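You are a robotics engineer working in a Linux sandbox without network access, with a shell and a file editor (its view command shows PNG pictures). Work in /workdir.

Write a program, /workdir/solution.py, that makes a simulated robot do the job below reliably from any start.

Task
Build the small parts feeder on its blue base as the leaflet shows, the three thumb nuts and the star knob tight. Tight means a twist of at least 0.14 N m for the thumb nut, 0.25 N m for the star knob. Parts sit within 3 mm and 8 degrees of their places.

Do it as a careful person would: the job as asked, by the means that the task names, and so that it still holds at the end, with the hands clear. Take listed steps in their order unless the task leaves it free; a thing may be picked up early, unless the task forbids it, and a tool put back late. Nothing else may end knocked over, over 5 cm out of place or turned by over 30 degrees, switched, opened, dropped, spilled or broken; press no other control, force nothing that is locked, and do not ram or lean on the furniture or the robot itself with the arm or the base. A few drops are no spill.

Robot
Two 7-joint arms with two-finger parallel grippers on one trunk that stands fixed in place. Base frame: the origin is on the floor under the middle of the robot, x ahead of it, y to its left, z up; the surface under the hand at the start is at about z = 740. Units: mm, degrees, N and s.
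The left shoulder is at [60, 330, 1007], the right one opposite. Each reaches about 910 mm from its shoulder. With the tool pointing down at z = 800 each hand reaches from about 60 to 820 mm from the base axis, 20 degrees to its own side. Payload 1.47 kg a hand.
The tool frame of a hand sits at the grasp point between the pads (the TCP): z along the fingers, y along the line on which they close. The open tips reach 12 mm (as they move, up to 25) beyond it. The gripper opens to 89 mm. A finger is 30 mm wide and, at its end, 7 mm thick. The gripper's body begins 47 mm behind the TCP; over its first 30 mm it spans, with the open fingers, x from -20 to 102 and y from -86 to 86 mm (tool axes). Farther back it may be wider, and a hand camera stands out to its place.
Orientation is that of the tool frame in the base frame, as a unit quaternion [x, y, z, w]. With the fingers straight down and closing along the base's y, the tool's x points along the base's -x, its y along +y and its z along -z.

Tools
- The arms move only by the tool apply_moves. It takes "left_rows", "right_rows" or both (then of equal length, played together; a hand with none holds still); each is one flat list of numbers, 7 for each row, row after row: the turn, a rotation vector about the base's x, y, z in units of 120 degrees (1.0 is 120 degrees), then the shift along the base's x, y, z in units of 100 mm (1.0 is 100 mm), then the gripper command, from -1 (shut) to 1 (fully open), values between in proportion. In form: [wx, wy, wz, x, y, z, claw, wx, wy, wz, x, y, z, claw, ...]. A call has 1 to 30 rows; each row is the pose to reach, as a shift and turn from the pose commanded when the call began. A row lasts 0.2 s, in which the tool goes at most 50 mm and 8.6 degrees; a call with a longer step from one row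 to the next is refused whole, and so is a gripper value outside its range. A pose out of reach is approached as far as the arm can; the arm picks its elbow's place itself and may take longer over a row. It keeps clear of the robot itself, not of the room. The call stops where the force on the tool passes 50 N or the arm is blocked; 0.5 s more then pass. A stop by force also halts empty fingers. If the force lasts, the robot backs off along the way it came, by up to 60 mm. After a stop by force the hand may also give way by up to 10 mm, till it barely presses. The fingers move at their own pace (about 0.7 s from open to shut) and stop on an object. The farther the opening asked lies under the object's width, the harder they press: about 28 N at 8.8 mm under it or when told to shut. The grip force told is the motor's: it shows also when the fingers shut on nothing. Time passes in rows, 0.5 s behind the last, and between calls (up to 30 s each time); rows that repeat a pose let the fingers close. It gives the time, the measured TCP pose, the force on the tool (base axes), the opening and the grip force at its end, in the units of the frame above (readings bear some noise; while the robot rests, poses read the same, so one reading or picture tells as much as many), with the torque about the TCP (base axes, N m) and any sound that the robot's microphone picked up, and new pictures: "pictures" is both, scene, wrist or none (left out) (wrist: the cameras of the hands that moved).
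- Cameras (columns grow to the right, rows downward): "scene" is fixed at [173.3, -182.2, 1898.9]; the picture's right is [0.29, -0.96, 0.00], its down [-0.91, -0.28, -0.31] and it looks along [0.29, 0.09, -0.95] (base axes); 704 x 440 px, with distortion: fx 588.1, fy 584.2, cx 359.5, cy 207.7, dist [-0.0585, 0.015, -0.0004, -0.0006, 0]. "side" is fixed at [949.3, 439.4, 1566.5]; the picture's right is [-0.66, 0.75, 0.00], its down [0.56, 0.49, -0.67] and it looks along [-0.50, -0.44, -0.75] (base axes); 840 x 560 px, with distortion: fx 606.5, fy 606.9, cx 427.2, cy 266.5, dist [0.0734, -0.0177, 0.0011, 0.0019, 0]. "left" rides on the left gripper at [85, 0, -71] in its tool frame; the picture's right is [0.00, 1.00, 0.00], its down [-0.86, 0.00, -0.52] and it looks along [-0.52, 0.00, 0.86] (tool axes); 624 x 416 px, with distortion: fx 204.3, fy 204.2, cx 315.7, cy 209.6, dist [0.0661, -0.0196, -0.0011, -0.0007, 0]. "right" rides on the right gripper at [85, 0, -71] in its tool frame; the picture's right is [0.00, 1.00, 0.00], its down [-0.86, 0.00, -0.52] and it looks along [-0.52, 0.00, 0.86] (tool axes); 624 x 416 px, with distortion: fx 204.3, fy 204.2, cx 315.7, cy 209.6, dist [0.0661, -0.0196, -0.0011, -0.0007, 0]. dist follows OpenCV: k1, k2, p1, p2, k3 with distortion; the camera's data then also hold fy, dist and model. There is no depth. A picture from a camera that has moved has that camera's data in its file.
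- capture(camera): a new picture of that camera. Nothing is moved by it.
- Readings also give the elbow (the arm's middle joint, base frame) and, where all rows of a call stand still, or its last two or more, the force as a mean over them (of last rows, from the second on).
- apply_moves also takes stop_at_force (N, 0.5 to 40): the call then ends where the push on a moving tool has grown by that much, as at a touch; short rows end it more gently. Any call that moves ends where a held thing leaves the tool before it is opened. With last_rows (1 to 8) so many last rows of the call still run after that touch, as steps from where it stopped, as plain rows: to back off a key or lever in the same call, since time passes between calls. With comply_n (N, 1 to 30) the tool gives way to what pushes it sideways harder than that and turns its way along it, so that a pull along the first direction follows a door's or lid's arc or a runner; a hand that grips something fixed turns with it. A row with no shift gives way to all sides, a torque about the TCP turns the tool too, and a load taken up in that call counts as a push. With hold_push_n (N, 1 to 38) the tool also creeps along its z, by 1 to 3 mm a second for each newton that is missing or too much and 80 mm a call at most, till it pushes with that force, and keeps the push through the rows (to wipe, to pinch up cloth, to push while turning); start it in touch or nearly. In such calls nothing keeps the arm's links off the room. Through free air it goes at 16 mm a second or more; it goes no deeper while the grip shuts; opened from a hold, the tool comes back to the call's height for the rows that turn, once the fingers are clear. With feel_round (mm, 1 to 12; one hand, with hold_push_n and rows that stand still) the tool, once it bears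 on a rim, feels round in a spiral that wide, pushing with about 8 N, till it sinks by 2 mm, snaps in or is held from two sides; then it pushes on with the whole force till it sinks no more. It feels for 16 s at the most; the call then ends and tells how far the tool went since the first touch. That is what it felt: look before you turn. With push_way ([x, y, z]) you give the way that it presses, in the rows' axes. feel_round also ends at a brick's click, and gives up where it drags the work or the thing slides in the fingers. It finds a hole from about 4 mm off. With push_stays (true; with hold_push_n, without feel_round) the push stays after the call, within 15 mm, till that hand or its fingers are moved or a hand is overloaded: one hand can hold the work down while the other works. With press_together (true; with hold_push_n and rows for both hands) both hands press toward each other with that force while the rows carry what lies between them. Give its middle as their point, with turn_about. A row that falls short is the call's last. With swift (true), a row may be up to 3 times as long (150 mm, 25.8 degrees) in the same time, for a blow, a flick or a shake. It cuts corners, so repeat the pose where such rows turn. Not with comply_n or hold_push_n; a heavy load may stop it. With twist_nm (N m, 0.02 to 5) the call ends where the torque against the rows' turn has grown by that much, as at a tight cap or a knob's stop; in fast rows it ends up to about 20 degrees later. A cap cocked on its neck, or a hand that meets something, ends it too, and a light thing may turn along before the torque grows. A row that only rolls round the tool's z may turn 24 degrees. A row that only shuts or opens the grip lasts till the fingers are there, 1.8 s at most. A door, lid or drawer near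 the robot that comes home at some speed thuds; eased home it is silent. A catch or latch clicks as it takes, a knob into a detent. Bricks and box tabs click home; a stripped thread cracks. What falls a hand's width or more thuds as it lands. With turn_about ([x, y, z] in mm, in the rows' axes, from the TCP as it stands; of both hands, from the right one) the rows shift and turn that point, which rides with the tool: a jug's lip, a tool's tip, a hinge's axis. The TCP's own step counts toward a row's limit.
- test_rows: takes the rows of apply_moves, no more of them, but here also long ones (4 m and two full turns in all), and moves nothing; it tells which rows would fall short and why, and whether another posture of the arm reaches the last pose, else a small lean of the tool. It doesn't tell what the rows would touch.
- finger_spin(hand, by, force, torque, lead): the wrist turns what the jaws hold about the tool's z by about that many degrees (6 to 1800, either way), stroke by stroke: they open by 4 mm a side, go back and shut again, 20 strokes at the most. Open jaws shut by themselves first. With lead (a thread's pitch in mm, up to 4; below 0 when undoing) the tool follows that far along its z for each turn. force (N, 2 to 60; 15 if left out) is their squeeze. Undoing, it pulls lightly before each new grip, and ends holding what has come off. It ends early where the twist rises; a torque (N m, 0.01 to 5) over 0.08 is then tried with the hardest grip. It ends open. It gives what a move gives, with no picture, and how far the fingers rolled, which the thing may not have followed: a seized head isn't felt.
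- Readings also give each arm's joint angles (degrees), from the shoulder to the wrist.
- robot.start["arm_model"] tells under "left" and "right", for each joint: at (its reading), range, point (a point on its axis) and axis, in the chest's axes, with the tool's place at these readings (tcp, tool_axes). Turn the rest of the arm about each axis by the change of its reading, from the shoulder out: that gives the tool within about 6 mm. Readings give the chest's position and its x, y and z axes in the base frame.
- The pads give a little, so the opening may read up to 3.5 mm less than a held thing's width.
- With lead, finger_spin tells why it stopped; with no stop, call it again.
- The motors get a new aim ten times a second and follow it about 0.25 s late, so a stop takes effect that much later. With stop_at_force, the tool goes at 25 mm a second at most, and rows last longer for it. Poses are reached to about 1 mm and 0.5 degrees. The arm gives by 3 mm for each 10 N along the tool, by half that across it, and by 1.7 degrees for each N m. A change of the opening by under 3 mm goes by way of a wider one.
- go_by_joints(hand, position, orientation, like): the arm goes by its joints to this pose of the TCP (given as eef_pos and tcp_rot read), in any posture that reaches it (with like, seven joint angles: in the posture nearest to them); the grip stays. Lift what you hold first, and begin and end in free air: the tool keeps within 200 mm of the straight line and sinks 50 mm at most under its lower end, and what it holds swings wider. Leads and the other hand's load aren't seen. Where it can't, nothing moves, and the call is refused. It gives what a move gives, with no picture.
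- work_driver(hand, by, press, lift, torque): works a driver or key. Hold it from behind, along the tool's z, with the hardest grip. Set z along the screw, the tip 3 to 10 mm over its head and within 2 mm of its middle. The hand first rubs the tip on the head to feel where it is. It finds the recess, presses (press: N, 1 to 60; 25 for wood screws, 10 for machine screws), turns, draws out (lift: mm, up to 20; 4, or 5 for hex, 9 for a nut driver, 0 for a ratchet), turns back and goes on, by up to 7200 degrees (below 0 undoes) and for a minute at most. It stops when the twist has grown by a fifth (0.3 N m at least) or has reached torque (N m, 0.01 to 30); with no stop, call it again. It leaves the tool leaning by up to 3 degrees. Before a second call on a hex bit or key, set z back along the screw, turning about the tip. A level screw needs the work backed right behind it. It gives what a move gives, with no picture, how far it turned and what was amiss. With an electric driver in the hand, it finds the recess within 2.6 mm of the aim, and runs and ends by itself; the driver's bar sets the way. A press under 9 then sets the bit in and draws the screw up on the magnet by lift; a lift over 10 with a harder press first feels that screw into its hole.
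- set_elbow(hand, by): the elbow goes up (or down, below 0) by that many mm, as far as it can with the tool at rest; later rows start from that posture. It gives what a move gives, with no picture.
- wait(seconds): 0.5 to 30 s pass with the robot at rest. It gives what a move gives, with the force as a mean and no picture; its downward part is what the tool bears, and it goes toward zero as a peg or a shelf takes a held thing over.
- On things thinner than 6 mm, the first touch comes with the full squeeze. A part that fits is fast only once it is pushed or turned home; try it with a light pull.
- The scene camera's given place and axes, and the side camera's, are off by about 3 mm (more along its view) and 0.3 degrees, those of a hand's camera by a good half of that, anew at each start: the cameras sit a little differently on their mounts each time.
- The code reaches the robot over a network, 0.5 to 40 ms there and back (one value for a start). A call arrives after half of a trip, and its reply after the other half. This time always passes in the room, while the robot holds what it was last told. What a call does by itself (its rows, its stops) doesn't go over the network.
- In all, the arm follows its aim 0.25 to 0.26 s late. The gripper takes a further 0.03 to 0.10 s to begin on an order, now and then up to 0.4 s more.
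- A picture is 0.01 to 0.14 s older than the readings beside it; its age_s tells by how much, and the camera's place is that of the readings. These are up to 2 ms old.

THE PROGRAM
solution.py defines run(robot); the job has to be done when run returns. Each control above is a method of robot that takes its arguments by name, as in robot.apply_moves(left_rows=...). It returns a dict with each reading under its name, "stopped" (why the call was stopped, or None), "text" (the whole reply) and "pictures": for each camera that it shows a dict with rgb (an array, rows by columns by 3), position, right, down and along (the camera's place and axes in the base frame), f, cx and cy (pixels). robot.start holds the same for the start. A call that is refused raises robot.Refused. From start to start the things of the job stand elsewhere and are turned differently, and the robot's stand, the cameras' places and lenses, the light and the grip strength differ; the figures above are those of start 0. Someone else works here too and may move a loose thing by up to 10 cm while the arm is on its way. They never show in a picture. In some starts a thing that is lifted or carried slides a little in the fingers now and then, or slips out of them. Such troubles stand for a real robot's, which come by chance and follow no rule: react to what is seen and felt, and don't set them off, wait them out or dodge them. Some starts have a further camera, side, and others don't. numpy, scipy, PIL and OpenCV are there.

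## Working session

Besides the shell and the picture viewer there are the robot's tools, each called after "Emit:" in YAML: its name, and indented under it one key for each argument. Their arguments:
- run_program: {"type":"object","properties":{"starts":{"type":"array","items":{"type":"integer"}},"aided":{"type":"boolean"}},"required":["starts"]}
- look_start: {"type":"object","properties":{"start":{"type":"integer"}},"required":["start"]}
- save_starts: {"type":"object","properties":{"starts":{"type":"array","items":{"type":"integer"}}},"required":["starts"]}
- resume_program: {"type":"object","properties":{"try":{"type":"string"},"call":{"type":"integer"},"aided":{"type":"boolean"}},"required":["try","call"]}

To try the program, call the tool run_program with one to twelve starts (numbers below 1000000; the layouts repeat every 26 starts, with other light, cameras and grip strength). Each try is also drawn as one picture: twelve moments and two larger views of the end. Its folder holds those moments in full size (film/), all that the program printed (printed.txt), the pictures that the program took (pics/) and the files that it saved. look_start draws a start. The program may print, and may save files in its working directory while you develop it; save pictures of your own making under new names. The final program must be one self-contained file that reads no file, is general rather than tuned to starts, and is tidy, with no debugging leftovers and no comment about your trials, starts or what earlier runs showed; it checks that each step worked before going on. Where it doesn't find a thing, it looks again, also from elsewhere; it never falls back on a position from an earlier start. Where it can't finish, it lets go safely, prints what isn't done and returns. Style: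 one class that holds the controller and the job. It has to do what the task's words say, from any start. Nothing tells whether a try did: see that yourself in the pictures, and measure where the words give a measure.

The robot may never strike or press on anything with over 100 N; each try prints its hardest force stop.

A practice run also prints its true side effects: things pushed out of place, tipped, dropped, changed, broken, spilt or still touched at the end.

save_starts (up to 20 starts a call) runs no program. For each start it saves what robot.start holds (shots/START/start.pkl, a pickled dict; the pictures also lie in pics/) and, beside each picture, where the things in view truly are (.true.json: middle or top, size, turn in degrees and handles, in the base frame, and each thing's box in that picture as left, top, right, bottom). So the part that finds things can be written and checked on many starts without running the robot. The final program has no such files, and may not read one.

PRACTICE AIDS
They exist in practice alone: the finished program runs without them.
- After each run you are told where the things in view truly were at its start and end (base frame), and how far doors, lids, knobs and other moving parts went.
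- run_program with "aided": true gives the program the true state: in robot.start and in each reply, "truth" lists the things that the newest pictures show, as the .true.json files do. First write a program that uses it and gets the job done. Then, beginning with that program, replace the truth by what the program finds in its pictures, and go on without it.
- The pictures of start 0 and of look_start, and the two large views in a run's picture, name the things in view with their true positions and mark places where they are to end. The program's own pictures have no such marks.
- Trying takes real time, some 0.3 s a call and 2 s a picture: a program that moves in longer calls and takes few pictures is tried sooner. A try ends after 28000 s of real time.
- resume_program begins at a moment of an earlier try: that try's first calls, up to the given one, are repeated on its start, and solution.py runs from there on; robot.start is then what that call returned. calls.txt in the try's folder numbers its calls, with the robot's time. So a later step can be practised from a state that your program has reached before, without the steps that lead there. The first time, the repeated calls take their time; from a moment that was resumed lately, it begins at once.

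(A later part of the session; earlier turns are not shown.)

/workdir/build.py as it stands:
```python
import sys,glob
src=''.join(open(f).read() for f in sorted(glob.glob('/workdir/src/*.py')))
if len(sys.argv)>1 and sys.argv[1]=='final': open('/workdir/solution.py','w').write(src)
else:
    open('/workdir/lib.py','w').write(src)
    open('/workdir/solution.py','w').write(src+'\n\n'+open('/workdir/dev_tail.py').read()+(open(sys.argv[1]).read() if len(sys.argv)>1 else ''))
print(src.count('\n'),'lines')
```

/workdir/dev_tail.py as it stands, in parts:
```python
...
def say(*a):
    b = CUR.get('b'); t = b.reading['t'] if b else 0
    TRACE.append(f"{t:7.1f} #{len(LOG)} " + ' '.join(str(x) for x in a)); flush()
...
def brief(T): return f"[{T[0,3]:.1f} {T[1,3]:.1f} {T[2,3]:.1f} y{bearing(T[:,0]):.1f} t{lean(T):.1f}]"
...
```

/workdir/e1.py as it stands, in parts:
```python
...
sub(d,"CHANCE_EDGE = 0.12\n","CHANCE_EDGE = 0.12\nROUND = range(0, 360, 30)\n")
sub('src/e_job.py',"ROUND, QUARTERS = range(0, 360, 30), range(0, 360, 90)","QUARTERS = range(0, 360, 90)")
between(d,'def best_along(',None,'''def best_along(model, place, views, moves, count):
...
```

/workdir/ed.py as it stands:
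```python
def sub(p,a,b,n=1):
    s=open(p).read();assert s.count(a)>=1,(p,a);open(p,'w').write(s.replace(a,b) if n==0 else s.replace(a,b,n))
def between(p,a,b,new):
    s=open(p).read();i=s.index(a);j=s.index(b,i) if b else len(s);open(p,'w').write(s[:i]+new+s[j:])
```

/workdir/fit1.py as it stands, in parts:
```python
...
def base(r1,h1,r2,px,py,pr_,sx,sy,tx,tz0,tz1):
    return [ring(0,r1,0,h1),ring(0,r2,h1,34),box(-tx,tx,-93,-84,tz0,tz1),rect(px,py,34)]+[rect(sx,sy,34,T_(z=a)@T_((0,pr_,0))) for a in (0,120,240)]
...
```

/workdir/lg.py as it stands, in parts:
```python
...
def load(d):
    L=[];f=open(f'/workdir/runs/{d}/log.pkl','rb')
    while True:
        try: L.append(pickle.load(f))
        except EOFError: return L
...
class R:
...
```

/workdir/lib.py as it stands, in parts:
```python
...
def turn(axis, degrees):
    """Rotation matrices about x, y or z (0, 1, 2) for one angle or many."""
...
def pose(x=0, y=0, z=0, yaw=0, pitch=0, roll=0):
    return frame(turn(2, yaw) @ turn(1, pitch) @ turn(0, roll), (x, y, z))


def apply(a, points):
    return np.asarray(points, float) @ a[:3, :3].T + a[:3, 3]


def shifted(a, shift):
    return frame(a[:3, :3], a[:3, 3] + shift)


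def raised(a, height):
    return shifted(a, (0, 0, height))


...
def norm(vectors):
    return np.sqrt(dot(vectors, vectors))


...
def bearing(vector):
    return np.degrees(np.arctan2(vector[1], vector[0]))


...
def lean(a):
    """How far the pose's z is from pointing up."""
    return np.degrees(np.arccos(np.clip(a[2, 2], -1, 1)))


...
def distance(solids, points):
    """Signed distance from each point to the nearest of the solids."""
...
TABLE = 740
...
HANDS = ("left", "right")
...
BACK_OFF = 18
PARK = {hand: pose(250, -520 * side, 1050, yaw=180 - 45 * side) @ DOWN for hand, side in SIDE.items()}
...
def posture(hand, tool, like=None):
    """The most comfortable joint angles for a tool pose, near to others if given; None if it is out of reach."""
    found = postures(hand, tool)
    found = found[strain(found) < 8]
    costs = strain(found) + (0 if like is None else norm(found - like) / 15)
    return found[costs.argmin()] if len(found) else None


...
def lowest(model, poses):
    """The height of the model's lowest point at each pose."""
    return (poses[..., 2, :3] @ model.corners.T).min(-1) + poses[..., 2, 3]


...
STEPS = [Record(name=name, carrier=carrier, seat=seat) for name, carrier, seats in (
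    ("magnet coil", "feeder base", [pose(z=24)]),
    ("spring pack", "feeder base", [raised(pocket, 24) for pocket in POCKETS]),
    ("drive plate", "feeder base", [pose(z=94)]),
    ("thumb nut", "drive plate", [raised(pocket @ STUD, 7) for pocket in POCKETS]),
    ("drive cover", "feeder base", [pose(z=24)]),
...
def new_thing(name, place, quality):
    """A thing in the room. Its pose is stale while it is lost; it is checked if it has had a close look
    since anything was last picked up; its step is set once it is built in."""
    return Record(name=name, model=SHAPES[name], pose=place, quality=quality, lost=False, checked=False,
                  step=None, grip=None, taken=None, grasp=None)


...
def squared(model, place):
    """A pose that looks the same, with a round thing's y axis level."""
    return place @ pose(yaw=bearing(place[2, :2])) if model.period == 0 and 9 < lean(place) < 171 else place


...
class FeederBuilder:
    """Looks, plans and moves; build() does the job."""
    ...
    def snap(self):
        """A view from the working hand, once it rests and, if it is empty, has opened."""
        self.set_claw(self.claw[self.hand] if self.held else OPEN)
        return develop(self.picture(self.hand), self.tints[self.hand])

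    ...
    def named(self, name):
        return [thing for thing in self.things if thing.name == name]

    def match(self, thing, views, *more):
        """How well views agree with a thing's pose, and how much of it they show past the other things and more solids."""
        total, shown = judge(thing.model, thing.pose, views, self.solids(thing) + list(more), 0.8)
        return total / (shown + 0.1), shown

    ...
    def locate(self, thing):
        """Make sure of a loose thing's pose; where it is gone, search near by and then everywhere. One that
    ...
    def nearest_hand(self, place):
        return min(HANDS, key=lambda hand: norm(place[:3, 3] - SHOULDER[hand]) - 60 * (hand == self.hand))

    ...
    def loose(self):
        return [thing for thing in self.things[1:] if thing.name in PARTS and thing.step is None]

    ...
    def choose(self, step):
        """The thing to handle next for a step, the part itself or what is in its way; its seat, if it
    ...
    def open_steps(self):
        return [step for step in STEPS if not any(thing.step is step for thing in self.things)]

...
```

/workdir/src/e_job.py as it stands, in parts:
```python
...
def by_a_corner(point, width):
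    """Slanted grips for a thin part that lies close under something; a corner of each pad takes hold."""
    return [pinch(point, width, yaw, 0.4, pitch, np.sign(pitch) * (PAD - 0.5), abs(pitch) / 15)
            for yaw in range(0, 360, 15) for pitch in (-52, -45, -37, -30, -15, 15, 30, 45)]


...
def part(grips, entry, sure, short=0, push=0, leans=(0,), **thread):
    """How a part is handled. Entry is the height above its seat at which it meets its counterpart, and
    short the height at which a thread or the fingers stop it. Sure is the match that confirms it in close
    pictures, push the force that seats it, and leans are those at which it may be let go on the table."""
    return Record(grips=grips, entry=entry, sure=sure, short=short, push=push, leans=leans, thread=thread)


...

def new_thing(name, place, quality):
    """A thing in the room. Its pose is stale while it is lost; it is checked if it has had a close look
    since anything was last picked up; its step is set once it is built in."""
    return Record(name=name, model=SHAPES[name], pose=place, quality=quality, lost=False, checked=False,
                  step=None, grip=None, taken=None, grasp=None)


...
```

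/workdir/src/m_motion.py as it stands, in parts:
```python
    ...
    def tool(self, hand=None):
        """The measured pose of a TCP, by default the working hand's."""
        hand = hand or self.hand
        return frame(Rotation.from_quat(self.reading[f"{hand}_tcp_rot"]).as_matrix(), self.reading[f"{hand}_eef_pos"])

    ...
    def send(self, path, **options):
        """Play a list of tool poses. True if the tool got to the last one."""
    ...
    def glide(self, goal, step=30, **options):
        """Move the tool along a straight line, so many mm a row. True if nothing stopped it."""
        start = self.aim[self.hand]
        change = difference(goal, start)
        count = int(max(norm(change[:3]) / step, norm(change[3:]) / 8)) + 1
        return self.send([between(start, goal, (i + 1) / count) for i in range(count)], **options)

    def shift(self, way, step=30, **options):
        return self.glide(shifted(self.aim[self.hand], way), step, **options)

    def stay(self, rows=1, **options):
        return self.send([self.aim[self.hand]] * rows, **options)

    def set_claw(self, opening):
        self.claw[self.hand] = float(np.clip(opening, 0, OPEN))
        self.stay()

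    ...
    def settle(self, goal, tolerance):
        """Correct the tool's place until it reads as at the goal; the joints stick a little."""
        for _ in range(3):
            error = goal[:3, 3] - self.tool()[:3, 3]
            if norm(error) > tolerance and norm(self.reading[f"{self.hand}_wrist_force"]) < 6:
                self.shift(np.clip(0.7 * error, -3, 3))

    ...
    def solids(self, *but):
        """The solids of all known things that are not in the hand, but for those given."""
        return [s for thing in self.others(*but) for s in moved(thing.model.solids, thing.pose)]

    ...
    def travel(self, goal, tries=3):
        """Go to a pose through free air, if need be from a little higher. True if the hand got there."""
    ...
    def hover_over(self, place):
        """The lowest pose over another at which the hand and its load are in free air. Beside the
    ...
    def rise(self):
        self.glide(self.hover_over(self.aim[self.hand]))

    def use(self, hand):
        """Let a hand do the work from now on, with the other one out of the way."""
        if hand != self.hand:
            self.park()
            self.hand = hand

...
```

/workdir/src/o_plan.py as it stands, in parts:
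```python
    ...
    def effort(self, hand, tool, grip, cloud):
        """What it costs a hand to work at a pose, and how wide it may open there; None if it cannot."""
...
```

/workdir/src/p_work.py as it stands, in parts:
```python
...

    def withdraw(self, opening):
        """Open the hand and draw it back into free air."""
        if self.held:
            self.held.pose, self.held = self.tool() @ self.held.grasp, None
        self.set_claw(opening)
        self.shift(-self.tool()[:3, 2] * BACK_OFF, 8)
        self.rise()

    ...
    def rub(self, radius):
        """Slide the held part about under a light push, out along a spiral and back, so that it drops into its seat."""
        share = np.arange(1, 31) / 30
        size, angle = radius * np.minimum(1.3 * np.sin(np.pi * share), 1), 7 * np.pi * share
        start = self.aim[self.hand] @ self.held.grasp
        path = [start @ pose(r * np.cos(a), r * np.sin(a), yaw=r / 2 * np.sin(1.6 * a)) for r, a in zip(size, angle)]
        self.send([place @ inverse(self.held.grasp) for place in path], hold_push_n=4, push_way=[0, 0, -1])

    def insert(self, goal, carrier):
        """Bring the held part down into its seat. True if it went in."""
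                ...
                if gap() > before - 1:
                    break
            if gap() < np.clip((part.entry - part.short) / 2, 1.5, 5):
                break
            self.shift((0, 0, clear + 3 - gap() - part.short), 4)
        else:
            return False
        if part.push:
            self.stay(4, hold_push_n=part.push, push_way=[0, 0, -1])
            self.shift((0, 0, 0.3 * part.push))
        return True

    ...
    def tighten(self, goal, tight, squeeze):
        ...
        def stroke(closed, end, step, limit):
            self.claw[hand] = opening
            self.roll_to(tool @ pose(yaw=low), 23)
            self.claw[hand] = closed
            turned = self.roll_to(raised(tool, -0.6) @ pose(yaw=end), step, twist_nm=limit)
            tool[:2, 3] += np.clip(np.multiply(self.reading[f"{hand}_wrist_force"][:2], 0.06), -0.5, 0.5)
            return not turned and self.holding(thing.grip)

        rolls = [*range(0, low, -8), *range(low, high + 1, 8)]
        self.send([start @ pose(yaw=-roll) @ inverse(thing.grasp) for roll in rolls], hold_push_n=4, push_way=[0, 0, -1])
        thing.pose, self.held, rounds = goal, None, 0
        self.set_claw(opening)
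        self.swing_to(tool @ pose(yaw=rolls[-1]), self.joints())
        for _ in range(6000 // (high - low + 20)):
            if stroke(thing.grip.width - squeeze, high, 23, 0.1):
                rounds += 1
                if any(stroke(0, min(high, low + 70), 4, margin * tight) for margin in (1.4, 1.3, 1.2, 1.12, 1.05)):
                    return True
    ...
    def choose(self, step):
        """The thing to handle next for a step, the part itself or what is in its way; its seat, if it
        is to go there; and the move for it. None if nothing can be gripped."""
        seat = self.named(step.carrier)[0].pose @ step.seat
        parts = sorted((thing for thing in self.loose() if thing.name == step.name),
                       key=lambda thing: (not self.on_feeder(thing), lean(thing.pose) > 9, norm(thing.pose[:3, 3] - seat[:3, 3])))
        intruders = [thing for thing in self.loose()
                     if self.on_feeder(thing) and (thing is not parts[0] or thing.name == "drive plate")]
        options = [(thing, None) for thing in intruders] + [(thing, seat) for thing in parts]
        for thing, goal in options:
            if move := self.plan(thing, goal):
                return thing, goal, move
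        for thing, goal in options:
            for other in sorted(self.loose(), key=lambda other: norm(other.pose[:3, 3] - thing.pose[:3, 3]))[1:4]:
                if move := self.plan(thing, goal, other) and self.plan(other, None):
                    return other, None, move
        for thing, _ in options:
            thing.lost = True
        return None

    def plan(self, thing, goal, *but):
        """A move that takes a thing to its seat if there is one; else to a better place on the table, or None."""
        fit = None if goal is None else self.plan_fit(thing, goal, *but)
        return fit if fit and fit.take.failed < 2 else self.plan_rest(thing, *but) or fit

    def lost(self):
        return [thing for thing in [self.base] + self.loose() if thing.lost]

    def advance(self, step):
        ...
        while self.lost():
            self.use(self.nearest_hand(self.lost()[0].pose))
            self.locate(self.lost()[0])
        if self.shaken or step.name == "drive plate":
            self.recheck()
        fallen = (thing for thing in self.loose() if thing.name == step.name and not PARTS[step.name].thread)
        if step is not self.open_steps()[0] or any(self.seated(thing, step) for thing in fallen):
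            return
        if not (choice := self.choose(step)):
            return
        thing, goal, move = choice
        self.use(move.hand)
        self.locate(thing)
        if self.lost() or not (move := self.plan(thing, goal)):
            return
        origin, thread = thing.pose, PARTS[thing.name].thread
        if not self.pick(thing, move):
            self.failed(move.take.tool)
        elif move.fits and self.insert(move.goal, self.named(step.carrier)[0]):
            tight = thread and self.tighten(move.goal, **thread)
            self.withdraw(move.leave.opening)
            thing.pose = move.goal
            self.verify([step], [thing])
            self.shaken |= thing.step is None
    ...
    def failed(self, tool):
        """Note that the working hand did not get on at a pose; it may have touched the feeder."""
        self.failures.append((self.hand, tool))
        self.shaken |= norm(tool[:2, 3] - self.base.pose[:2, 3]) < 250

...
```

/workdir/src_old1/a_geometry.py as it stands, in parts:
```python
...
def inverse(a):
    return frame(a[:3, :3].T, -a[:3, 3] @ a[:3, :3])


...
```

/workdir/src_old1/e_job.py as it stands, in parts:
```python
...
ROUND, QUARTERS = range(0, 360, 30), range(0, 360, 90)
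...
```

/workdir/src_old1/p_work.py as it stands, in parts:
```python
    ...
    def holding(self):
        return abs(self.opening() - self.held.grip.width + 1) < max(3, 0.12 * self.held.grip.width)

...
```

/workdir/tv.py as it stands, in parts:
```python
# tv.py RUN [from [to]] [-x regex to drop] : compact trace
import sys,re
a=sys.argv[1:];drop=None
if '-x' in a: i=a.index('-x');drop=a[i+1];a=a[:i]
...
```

```bash
cd /workdir; export OMP_NUM_THREADS=1; python3 tv.py 020_start77 1200 1760 -x "REST None|push|twist|audit|spot" | cut -c1-200 | head -70; python3 tv.py 020_start58 1285 1330 | cut -c1-200 | tail -14;
```

```text
1203 #809 inspect star knob left 2v q1.06[568.3 53.2 740.0 y-118.3 t0.0] 
1203 #809 plan star knob REST left c6.6 w37.8 take[570.2 56.7 777.8 y61.7 t165.0] o52 leave[513.7 87.7 778.3 y180.0 t165.0] o52 goal[517.7 87.7 740.5 y0.0 t0.0] 
1217 #818 pick star knob True o37.9 g27.9 F[-0.1 0.3 -0.9] 
1217 #819 go_by_ [513.6 87.1 897.6] F [0.3 -0.1 -0.2] o 0.0 stopped : the held thing left the tool heard: thud
1223 #819 lose star knob[517.2 87.2 739.8 y-0.1 t0.1] 
1235 #831 inspect star knob left 3v q-1.16LOST[517.2 87.2 739.8 y-0.1 t0.1] 
1242 #840 inspect star knob left 3v q-1.08LOST[346.7 35.0 801.6 y174.7 t145.3] 
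1250 #849 inspect star knob left 3v q1.09[460.2 78.6 769.5 y59.8 t179.5] 
1257 #858 inspect star knob left 3v q1.08[460.0 78.6 769.5 y59.9 t179.5] 
1272 #869 pick star knob True o38.1 g28.1 F[0.7 -0.2 0.3] 
1277 #873 sight [-1.3 -0.2 -0.1 -0.1 -0.1 0 ] o38.1 
1277 #874 s4 [514.8 82.0 858.0] F [-0.1 0.1 -0.2] o 0.2 stopped 10 : the held thing left the tool heard: thud
1280 #874 lose star knob[517.9 86.9 769.2 y-38.5 t105.0] 
1295 #887 inspect star knob left 3v q-1.24LOST[517.9 86.9 769.2 y-38.5 t105.0] 
1305 #897 inspect star knob left 3v q1.11[571.2 175.4 769.5 y32.9 t179.5] 
1313 #906 inspect star knob left 3v q1.11[571.2 175.4 769.4 y32.9 t179.7] 
1328 #914 pick star knob True o38.1 g27.9 F[-0.3 0.5 0.5] 
1330 #916 go_by_ [537.2 122.6 916.5] F [0.0 0.5 0.1] o 0.0 stopped : the held thing left the tool heard: thud
1333 #916 lose star knob[531.7 129.4 771.8 y-40.5 t120.7] 
1346 #928 inspect star knob left 3v q-1.20LOST[531.7 129.4 771.8 y-40.5 t120.7] 
1354 #937 inspect star knob left 3v q-0.60LOST[347.2 35.5 814.6 y160.2 t137.3] 
1365 #948 inspect star knob left 3v q-0.91LOST[503.5 -3.9 899.3 y-110.2 t143.3] 
1374 #957 inspect star knob left 3v q-0.15LOST[487.3 -30.7 886.7 y-176.9 t130.7] 
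1414 #996 inspect star knob right 3v q0.29LOST[614.3 -120.7 762.3 y-112.5 t93.3] truth d[-58.1 -24.8 5.5] y-105.0 t63 
1423 #1007 inspect star knob right 3v q1.34[700.0 -96.1 749.2 y-125.9 t63.1] truth d[-0.1 -0.2 -0.2] y-105.0 t63 
1435 #1017 inspect star knob right 3v q1.20[699.9 -96.0 749.7 y-125.6 t64.7] truth d[-0.3 -0.2 0 ] y-105.0 t63 
1442 #1026 inspect star knob right 3v q1.42[700.0 -96.7 750.2 y-124.2 t65.4] truth d[-0.3 -0.6 0.3] y-105.0 t63 
1455 #1037 inspect star knob right 3v q1.26[699.8 -96.0 749.8 y-125.5 t65.0] truth d[-0.5 -0.3 0.1] y-105.0 t63 
1467 #1047 inspect star knob right 3v q1.17[700.2 -96.2 750.0 y-125.8 t65.3] truth d[-0.1 -0.1 0.1] y-105.0 t63 
1480 #1058 inspect star knob right 3v q1.23[699.8 -95.7 750.0 y-124.6 t65.3] truth d[-0.5 -0.1 0.1] y-105.0 t63 
1493 #1068 inspect star knob right 3v q1.18[700.3 -96.3 750.2 y-124.6 t65.4] truth d[-0.1 -0.2 0.3] y-105.0 t63 
1508 #1079 inspect star knob right 3v q1.25[699.9 -95.9 749.8 y-125.6 t64.8] truth d[-0.4 -0.2 0 ] y-105.0 t63 
1520 #1089 inspect star knob right 3v q1.19[700.3 -96.3 750.2 y-124.8 t65.6] truth d[-0.1 -0.2 0.3] y-105.0 t63 
1533 #1100 inspect star knob right 3v q1.24[699.8 -96.1 750.0 y-124.3 t65.4] truth d[-0.5 -0.3 0.1] y-105.0 t63 
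1546 #1110 inspect star knob right 3v q1.18[700.3 -96.4 750.1 y-125.0 t65.4] truth d[0 -0.3 0.2] y-105.0 t63 
1560 #1121 inspect star knob right 3v q1.26[699.8 -95.9 749.8 y-125.7 t64.8] truth d[-0.5 -0.2 0.1] y-105.0 t63 
1572 #1131 inspect star knob right 3v q1.20[700.3 -96.2 750.1 y-125.5 t65.5] truth d[0 -0.1 0.2] y-105.0 t63 
1586 #1142 inspect star knob right 3v q1.25[699.9 -96.0 749.9 y-126.3 t64.8] truth d[-0.4 -0.3 0.1] y-105.0 t63 
1609 #1155 inspect star knob left 3v q1.22[699.7 -96.2 749.8 y129.3 t64.4] truth d[-0.5 -0.4 0.1] y-105.0 t63 
1609 #1155 plan star knob REST right c12.2 w37.8 take[676.0 -105.1 778.8 y-6.5 t151.4] o52 leave[593.8 -458.9 779.3 y-5.8 t165.0] o52 goal[627.7 -462.3 761.2 y168.0 t90.0] 
1629 #1166 pick star knob True o37.9 g27.3 F[0.0 -0.3 -0.4] held d[-0.5 0.1 0 ] t65/67 
1633 #1170 sight [0.9 0 0.1 0.1 -0.7 0 ] o37.9 held d[0.6 -0.4 0.3] t89/93 
1639 #1173 s3 [592.7 -458.5 779.9] F [0.0 -0.3 0.0] o 37.9 STOP held d[0.5 -0.6 -0.1] t90/94
1644 #1176 set_down True 
1653 #1185 inspect star knob right 3v q0.29LOST[628.1 -462.1 762.0 y26.7 t90.1] truth d[-11.5 10.4 5.9] y-115.0 t63 
1664 #1195 inspect star knob right 3v q1.28[637.9 -473.2 748.4 y-140.1 t61.1] truth d[0.3 0.2 -0.5] y-115.0 t63 
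1678 #1205 pick star knob True o38.3 g28.0 F[1.1 -0.8 0.2] held d[0.5 0.4 -0.9] t61/62 
1682 #1209 sight [-0.6 0 0.1 0 -0.3 0 ] o38.3 held d[0.6 0.5 -1.1] t0/1 
1693 #1215 set_down True 
1693 #1215 plan star knob FIT right c2.3 w37.8 take[638.0 -482.4 779.1 y-120.2 t179.6] o52 leave[553.9 -88.1 932.3 y-95.1 t179.9] o52 goal[553.8 -88.1 893.0 y-35.1 t0.1] 
1700 #1222 inspect star knob right 2v q1.11[637.1 -482.7 740.0 y-0.3 t0.0] truth d[-0.9 0.3 -0.3] y-30.0 t0 
1712 #1230 pick star knob True o38.0 g28.0 F[0.2 -0.2 0.1] held d[0.1 -0.6 0.1] t0/0 
1717 #1234 sight [-0.2 0.1 0.2 0 0.2 0 ] o38.0 held d[-0.7 0 0.1] t0/0 
1720 #1237 sight [-0.2 0 -0.1 0 -0.4 0 ] o38.0 held d[0.1 -0.2 0 ] t0/0 
1721 #1239 s3 [553.5 -88.1 941.8] F [-0.3 -1.0 0.0] o 38.0 STOP held d[0.4 -0.2 0.3] t0/0
1722 #1239 insert True at[-0.4 0 9.7 0.3 0 -0.2] held d[0.4 -0.2 0.3] t0/0 
1722 #1239 free_roll (-110 40) 
1286 #869 sight [-0.2 0 0 0 0.6 0 ] o18.2 held d[0.5 -0.4 -0.1] t1/0 
1289 #872 sight [0.5 0.1 0.1 0 -0.8 0 ] o18.2 held d[0.1 -0.9 0.6] t1/1 
1290 #874 s3 [500.8 -31.0 950.9] F [-0.5 0.1 0.8] o 18.2 STOP held d[0.2 -0.2 0.1] t0/0
1291 #875 push4 [501.2 -30.7 937.6] F [0.0 -0.6 3.7] o 18.2 held d[0.6 0.1 -0.2] t0/0
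1298 #876 push15 [501.6 -30.3 937.3] F [-2.2 -2.6 13.6] o 18.2 held d[0.1 -0.6 -0.5] t0/0
1300 #877 insert True at[0.6 0.3 -0.2 -0.1 -0.3 -0.2] held d[0 0.2 -0.3] t0/0 
1309 #886 seated track wiper True q1.15 off[0.2 0.5 -0.3 0 0 -1.5] truth d[0.7 0.5 -0.1] y91.0 t0 ==== 
1319 #895 seated light gate True q1.32 off[-0.1 -0.1 -0.5 0 0 0.2] truth d[0.1 0.3 0 ] y-144.0 t0 ==== 
1319 #895 seated air jet False q1.23 off[2 3.5 -3.9 0.1 0 0.8] truth d[2.9 3.7 -4 ] y147.0 t0 
1325 #901 inspect air jet right 2v q1.21[424.1 -77.6 891.2 y-33.5 t0.1] truth d[0.2 -0.2 -0.8] y147.0 t0 
1325 #901 seated air jet True q1.21 off[-0.8 -0.4 -0.7 0 0 0.3] truth d[0.2 -0.2 -0.1] y147.0 t0 ==== 
1325 #901 seated track wiper True q1.40 off[-0.4 0.8 -0.3 0 0 -0.2] truth d[0.6 0.8 -0.1] y91.0 t0 ==== 
1328 #902 END
```

```bash
cd /workdir; export OMP_NUM_THREADS=1 OPENBLAS_NUM_THREADS=1; cat > w6.py <<'EOF'
# monte carlo: is there a plan for a fallen part near the feeder?  w6.py found name n
from lg import *
def world(s,name):
    r=R();r.start={}
    for h in HANDS: r.start.update({h+'_eef_pos':PARK[h][:3,3],h+'_tcp_rot':Rotation.from_matrix(PARK[h][:3,:3]).as_quat(),h+'_joint angles':posture(h,PARK[h]),h+'_opening':89})
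    r.start['pictures']={}
    b=FeederBuilder(r)
    for n,P,q in pickle.load(open(f'/workdir/v/found{s}.pkl','rb')): b.things.append(new_thing(n,P,q))
    b.base=b.things[0];w=b.named('holders')[0].pose[:2,3];b.area=w+[(-80,-405),(600,765)]
    for st in STEPS:
        t=next(t for t in b.loose() if t.name==st.name)
        if st.name==name: return b,t,st
        t.pose=b.named(st.carrier)[0].pose@st.seat;t.step=st
REST={'star knob':[(0,0),(180,0),(63,30),(63,30)],'centre cone':[(0,0),(180,0)],'clamp washer':[(0,0)],'thumb nut':[(0,0),(180,0),(90,0),(43,0)],
 'light gate':[(0,0),(90,90),(90,270),(90,180),(180,0)],'air jet':[(0,0),(90,90),(90,270),(90,180),(55,0)],'track wiper':[(0,0),(90,90),(90,270),(90,180),(28,0)],'spring pack':[(90,0),(90,90),(90,180),(90,270)],'magnet coil':[(0,0),(90,0),(90,90)]}
def cases(s,name,n,seed=0,far=170):
    b,t,st=world(s,name);rng=np.random.default_rng(seed);k=0
    while k<n:
        a,r=rng.uniform(-180,180),rng.uniform(95,far);ti,sp=REST[name][rng.integers(len(REST[name]))]
        P=pose(yaw=rng.uniform(0,360))@pose(pitch=ti)@pose(yaw=sp);P=shifted(P,b.base.pose[:3,3]+turn(2,a)@(r,0,0)-apply(P,t.model.centre));P=raised(P,TABLE-lowest(t.model,P))
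        if distance(b.solids(t),apply(P,t.model.cloud)).min()<0.3: continue
        t.pose=squared(t.model,P);t.lost=False;k+=1
        yield b,t,st,(round(a),round(r),ti,sp)
if __name__=='__main__':
  for name in sys.argv[3:]:
    bad=[];t0=time.time()
    for b,t,st,d in cases(sys.argv[1],name,int(sys.argv[2])):
        if not b.choose(st): bad.append(d)
    print(sys.argv[1],name,len(bad),'of',sys.argv[2],round(time.time()-t0),'s',sorted(bad),flush=True)
EOF
(timeout 400 python3 w6.py 77 40 "star knob" "centre cone" "clamp washer" "thumb nut" "air jet" > o1.txt 2>&1 & timeout 400 python3 w6.py 63 40 "star knob" "centre cone" "clamp washer" "thumb nut" "light gate" > o2.txt 2>&1; wait); cat o1.txt o2.txt
```

```text
77 star knob 9 of 40 45 s [(-66, 109, 180, 0), (0, 127, 180, 0), (22, 114, 180, 0), (22, 117, 180, 0), (28, 110, 63, 30), (28, 110, 63, 30), (29, 117, 63, 30), (49, 115, 180, 0), (63, 119, 180, 0)]
77 centre cone 2 of 40 38 s [(22, 114, 0, 0), (22, 117, 0, 0)]
77 clamp washer 10 of 40 79 s [(-59, 106, 0, 0), (-34, 110, 0, 0), (8, 102, 0, 0), (22, 114, 0, 0), (26, 95, 0, 0), (28, 110, 0, 0), (81, 102, 0, 0), (129, 98, 0, 0), (156, 104, 0, 0), (160, 105, 0, 0)]
77 thumb nut 0 of 40 30 s []
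77 air jet 6 of 40 39 s [(-49, 101, 55, 0), (-34, 110, 90, 90), (28, 110, 90, 180), (28, 110, 90, 180), (34, 120, 90, 180), (49, 115, 90, 90)]
63 star knob 5 of 40 38 s [(-66, 109, 180, 0), (22, 114, 180, 0), (22, 117, 180, 0), (28, 110, 63, 30), (49, 115, 180, 0)]
63 centre cone 1 of 40 33 s [(22, 114, 0, 0)]
63 clamp washer 5 of 40 60 s [(-59, 106, 0, 0), (129, 98, 0, 0), (140, 112, 0, 0), (156, 104, 0, 0), (160, 105, 0, 0)]
63 thumb nut 0 of 40 14 s []
```

```bash
cd /workdir; cat resume.py; cat inject.py
```

```text
# python3 resume.py RUN INDEX [extra.py]: dev solution.py that restores the state logged at that capture (resume at call INDEX+1)
import subprocess,sys,base64,zlib,pickle
subprocess.run(['python3','/workdir/build.py'])
from lg import *
L=load(sys.argv[1]);i=int(sys.argv[2]);st=L[i]['state']
if os.environ.get('MOUNTS'): st['mounts']=pickle.load(open(os.environ['MOUNTS'],'rb'))
blob=base64.b64encode(zlib.compress(pickle.dumps(st))).decode()
open('/workdir/solution.py','a').write(f'''
import base64, zlib
STATE = pickle.loads(zlib.decompress(base64.b64decode("{blob}")))
def restore(robot):
    rec = Rec(robot); rec.start = dict(STATE['reading'], pictures=STATE['mounts'])
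    b = CUR['b'] = FeederBuilder(rec)
    for k, v in STATE.items():
        if k not in ('things', 'held', 'reading'): setattr(b, k, v)
    b.things = [Record(**t, model=SHAPES[t['name']]) for t in STATE['things']]
    for t in b.things: t.step = None if t.step is None else STEPS[t.step]
    b.base = b.things[0]; b.held = None if STATE['held'] is None else b.things[STATE['held']]
    return b
def run(robot):
    b = restore(robot)
    try: main(b)
    except Exception: say(traceback.format_exc()); print(traceback.format_exc()[-600:])
    say('END')
def main(b):
    b.survey = lambda: None; b.build()
'''+(open(sys.argv[3]).read() if len(sys.argv)>3 else ''))
print('resume at call',i+1)

# ---- development only: let go of parts at random moments to exercise the recovery
LIMIT = 2500
_pick, _swing = FeederBuilder.pick, FeederBuilder.swing_to
DONE = set()
def pick(b, t, m):
    rnd = CUR.setdefault('rnd', np.random.default_rng(int(abs(sum(b.robot.start['left_eef_pos']) * 1000 + sum(b.robot.start['right_eef_pos']) * 10))))
    r = _pick(b, t, m); CUR['arm'] = None
    if r and id(t) not in DONE and rnd.random() < (0.6 if t.model.radius > 60 else 0.15 if t.name in ('thumb nut', 'spring pack') else 0.25):
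        CUR['arm'] = t; DONE.add(id(t))
    return r
def swing_to(b, goal, joints):
    if b.held and CUR.get('arm') is b.held and norm(goal[:2, 3] - b.aim[b.hand][:2, 3]) > 40:
        CUR['arm'] = None; f = CUR['rnd'].uniform(0.15, 1.2); q0 = b.joints(); span = norm(goal[:3, 3] - b.aim[b.hand][:3, 3])
        say('INJECT', b.held.name, round(f, 2))
        if f >= 1:
            _swing(b, goal, joints); b.set_claw(b.opening() + 14)
        else:
            qa, qb = (q0 + (joints - q0) * np.clip(x, 0.02, 1) for x in (f - 35 / span, f + 25 / span))
            _swing(b, skeleton(b.hand, qa)[1], qa)
            A, B = b.aim[b.hand], skeleton(b.hand, qb)[1]; B = frame(A[:3, :3], A[:3, 3] + (B - A)[:3, 3] * min(1, 70 / norm((B - A)[:3, 3])))
            step = (B - A)[:3, 3] / 200; c0, c1 = 2 * b.claw[b.hand] / OPEN - 1, min(1, 2 * (b.opening() + 14) / OPEN - 1)
            b.claw[b.hand] = b.opening() + 14
            b.note(b.robot.apply_moves(**{b.hand + '_rows': [float(x) for x in (0, 0, 0, *step, c0, 0, 0, 0, *(2 * step), c1)]}))
            b.set_claw(b.opening() + 14)
        raise KeyError('injection failed')
    return _swing(b, goal, joints)
FeederBuilder.pick, FeederBuilder.swing_to = pick, swing_to
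```

```bash
cd /workdir; python3 - <<'EOF'
import sys; sys.path.insert(0,'/workdir')
from ed import *
p='src/p_work.py'
between(p,"    def pick(","    def withdraw(",'''    def reach(self, thing, hand, tool, opening):
        """Bring a hand to a pose at a thing, if a last look shows the thing in its place. True if it got there."""
        self.use(hand)
        ready = tool @ pose(z=-BACK_OFF)
        if not self.travel(self.hover_over(ready)):
            return False
        quality, shown = self.match(thing, [self.snap()])
        if shown > 0.3 and quality < 0.15:
            return False
        for other in self.things:
            other.checked = False
        self.claw[hand] = opening
        if self.glide(ready, 5, stop_at_force=8):
            self.settle(ready, 1.2)
            if self.shift(tool[:3, 2] * BACK_OFF, 5, stop_at_force=8):
                self.settle(tool, 0.8)
            if norm(self.tool()[:3, 3] - tool[:3, 3]) < 2.5:
                return True
        self.withdraw(opening)
        return False

    def pick(self, thing, move):
        """Take a thing and lift it clear. True if it is in the hand."""
        grip = move.grip
        if not self.reach(thing, move.hand, move.take.tool, move.take.opening):
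            return False
        slide = apply(inverse(self.tool()) @ thing.pose, grip.point) - apply(inverse(grip.pose), grip.point)
        self.set_claw(0)
        if not self.holding(grip):
            self.withdraw(move.take.opening)
            return False
        self.held, thing.grip = thing, grip
        thing.grasp = thing.taken = shifted(inverse(grip.pose), slide * (1, 0, 1))
        self.shift((0, 0, 12), 4, stop_at_force=25)
        self.rise()
        return True

    def drag(self, thing):
        """Press the shut fingertips on a thing that cannot be gripped, and draw it toward open space."""
        if stroke := self.plan_drag(thing):
            if self.reach(thing, stroke.hand, stroke.tool, 0):
                self.stay(5, **pressing(4))
                self.shift(stroke.way, 3, **pressing(4))
                self.shift((0, 0, 5))
                thing.pose = shifted(thing.pose, stroke.way)
                self.withdraw(0)
            self.failed(stroke.tool)
        thing.lost = True

''')
sub(p,"self.send([place @ inverse(self.held.grasp) for place in path], hold_push_n=4, push_way=[0, 0, -1])","self.send([place @ inverse(self.held.grasp) for place in path], **pressing(4))")
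sub(p,"self.stay(4, hold_push_n=part.push, push_way=[0, 0, -1])","self.stay(4, **pressing(part.push))")
sub(p,"for roll in rolls], hold_push_n=4, push_way=[0, 0, -1])","for roll in rolls], **pressing(4))")
sub(p,'''        is to go there; and the move for it. None if nothing can be gripped."""''','''        is to go there; and the move for it, or None if nothing can be gripped."""''')
sub(p,"""        for thing, _ in options:
            thing.lost = True
        return None
""","""        return *min(options, key=lambda option: option[0].checked), None
""")
between(p,"        if not (choice := self.choose(step)):","        origin, thread =","""        thing, goal, hoped = self.choose(step)
        self.use(hoped.hand if hoped else self.nearest_hand(thing.pose))
        self.locate(thing)
        if self.lost():
            return
        if move := self.plan(thing, goal):
            self.carry_out(step, thing, move)
        elif not hoped:
            self.drag(thing)

    def carry_out(self, step, thing, move):
        \"\"\"Build a thing in and check it, or put it down elsewhere, as a move says; if that fails, put it back.\"\"\"
""")
p='src/e_job.py'
sub(p,'''def new_thing(''','''def pressing(force):
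    """The options for rows that keep a downward push."""
    return dict(hold_push_n=force, push_way=[0, 0, -1])


def new_thing(''')
open('src/o_plan.py','a').write('''
    def plan_drag(self, thing):
        """The best stroke that draws a small thing over the table by a fingertip on its top, or None."""
        cloud, points = self.cloud(thing), apply(thing.pose, thing.model.cloud)
        if thing.model.radius > 60 or points[:, 2].min() > TABLE + 12:
            return None
        top = points[(points[:, 2] - norm((points - points.mean(0))[:, :2]) / 2).argmax()]
        ways = sorted((turn(2, angle)[:, 0] * 60 for angle in ROUND),
                      key=lambda way: -sum(cloud.query(points + share * way)[0].min() ** 0.5 for share in (0.2, 0.5, 1)))
        for way in ways[:7]:
            strokes = [Record(hand=hand, tool=touch.pose, way=way, cost=touch.cost + start.cost + end.cost)
                       for hand in HANDS for touch in by_a_corner(top + (0, 0, 3), 0)
                       if (start := self.effort(hand, touch.pose, touch, cloud))
                       and (end := self.effort(hand, shifted(touch.pose, way), touch, cloud))]
            if strokes:
                return min(strokes, key=lambda stroke: stroke.cost)
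        return None
''')
sub('w6.py',"        if not b.choose(st): bad.append(d)","""        if not b.choose(st)[2]:
            s=b.plan_drag(t);bad.append(d+((s.hand[0],round(s.cost),round(lean(s.tool)),round(bearing(s.way))) if s else ('NONE',)))""")
EOF
python3 build.py; export OMP_NUM_THREADS=1 OPENBLAS_NUM_THREADS=1; (timeout 400 python3 w6.py 77 40 "star knob" "clamp washer"  > o1.txt 2>&1 & timeout 400 python3 w6.py 77 40 "centre cone" "air jet" > o2.txt 2>&1; wait); cat o1.txt o2.txt
```

```text
2103 lines
77 star knob 9 of 40 58 s [(-66, 109, 180, 0, 'r', 8, 135, 30), (0, 127, 180, 0, 'r', 8, 135, 60), (22, 114, 180, 0, 'l', 7, 143, 60), (22, 117, 180, 0, 'l', 7, 143, 60), (28, 110, 63, 30, 'l', 7, 143, 60), (28, 110, 63, 30, 'l', 9, 135, 60), (29, 117, 63, 30, 'l', 7, 150, 60), (49, 115, 180, 0, 'l', 7, 150, 60), (63, 119, 180, 0, 'l', 6, 150, 60)]
77 clamp washer 10 of 40 145 s [(-59, 106, 0, 0, 'r', 10, 135, 30), (-34, 110, 0, 0, 'NONE'), (8, 102, 0, 0, 'NONE'), (22, 114, 0, 0, 'l', 9, 143, 60), (26, 95, 0, 0, 'NONE'), (28, 110, 0, 0, 'NONE'), (81, 102, 0, 0, 'NONE'), (129, 98, 0, 0, 'NONE'), (156, 104, 0, 0, 'NONE'), (160, 105, 0, 0, 'NONE')]
77 centre cone 2 of 40 44 s [(22, 114, 0, 0, 'l', 8, 143, 60), (22, 117, 0, 0, 'l', 7, 143, 60)]
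77 air jet 6 of 40 47 s [(-49, 101, 55, 0, 'r', 12, 128, 0), (-34, 110, 90, 90, 'r', 7, 150, 0), (28, 110, 90, 180, 'l', 7, 143, 60), (28, 110, 90, 180, 'l', 9, 143, 60), (34, 120, 90, 180, 'l', 6, 150, 60), (49, 115, 90, 90, 'l', 7, 143, 60)]
```

```bash
cd /workdir; python3 - <<'EOF'
import sys; sys.path.insert(0,'/workdir')
from ed import *
sub('src/o_plan.py',"""        top = points[(points[:, 2] - norm((points - points.mean(0))[:, :2]) / 2).argmax()]
""","""        aside = norm((points - points.mean(0))[:, :2])
        top = points[(points[:, 2] - aside ** 2 / 30 + 0.4 * cloud.query(points)[0]).argmax()]
""")
EOF
cat > inject2.py <<'EOF'

# ---- development only: exercise the drag once on some parts
_plan = FeederBuilder.plan; _drag = FeederBuilder.drag; _pd = FeederBuilder.plan_drag; DRAGGED = set()
def plan(b, t, *a):
    if t.name in ('star knob', 'centre cone', 'air jet', 'track wiper') and t.name not in DRAGGED and t.name == b.open_steps()[0].name and lowest(t.model, t.pose) < TABLE + 3: return None
    return _plan(b, t, *a)
def drag(b, t):
    DRAGGED.add(t.name); say('DRAG', t.name, brief(t.pose)); _drag(b, t)
def plan_drag(b, t):
    s = _pd(b, t); say('stroke', s and (s.hand, brief(s.tool), s.way.round())); return s
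FeederBuilder.plan, FeederBuilder.drag, FeederBuilder.plan_drag = plan, drag, plan_drag
EOF
python3 build.py inject2.py; export OMP_NUM_THREADS=1 OPENBLAS_NUM_THREADS=1; (timeout 500 python3 mock.py 60 > o1.txt 2>&1 &  timeout 500 python3 mock.py 70 > o2.txt 2>&1; wait); cat o1.txt o2.txt; grep -h -A1 DRAG /tmp/mock/60.txt /tmp/mock/70.txt | cut -c1-150
```

```text
2104 lines
60 t 968 calls 642 cpu 57 rests 1 failed 0 open 0
70 t 1064 calls 704 cpu 65 rests 3 failed 0 open 0
  483.6 #0 DRAG centre cone [516.9 303.8 740.0 y-146.1 t0.0]
  483.6 #0 stroke ('left', '[509.3 311.2 788.4 y-15.0 t165.0]', array([ 0., 60.,  0.]))
--
  586.1 #0 DRAG star knob [494.6 190.5 740.0 y53.7 t0.0]
  586.1 #0 stroke ('right', '[504.7 199.3 799.7 y45.0 t165.0]', array([52., 30.,  0.]))
--
  739.6 #0 DRAG air jet [622.5 -164.8 740.0 y21.6 t0.0]
  739.6 #0 stroke ('right', '[619.1 -157.9 804.4 y-0.0 t165.0]', array([30., 52.,  0.]))
--
  823.1 #0 DRAG track wiper [511.0 -194.0 744.3 y81.0 t28.0]
  823.1 #0 stroke ('right', '[514.9 -188.5 810.3 y-75.0 t143.0]', array([60.,  0.,  0.]))
--
  541.6 #0 DRAG centre cone [438.0 73.3 740.0 y-101.4 t0.0]
  541.6 #0 stroke ('right', '[433.3 71.1 788.4 y60.0 t165.0]', array([30., 52.,  0.]))
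--
  663.8 #0 DRAG star knob [597.0 -71.4 740.0 y45.8 t0.0]
  663.8 #0 stroke ('right', '[598.2 -65.9 799.7 y-45.0 t165.0]', array([ 0., 60.,  0.]))
--
  819.4 #0 DRAG air jet [463.3 -203.6 749.1 y-55.6 t88.4]
  819.4 #0 stroke ('right', '[463.7 -189.7 805.7 y-45.0 t128.0]', array([60.,  0.,  0.]))
--
  983.3 #0 DRAG track wiper [617.1 -159.9 740.0 y-169.7 t0.1]
  983.3 #0 stroke ('right', '[605.8 -162.5 804.4 y45.0 t165.0]', array([ 0., 60.,  0.]))
```

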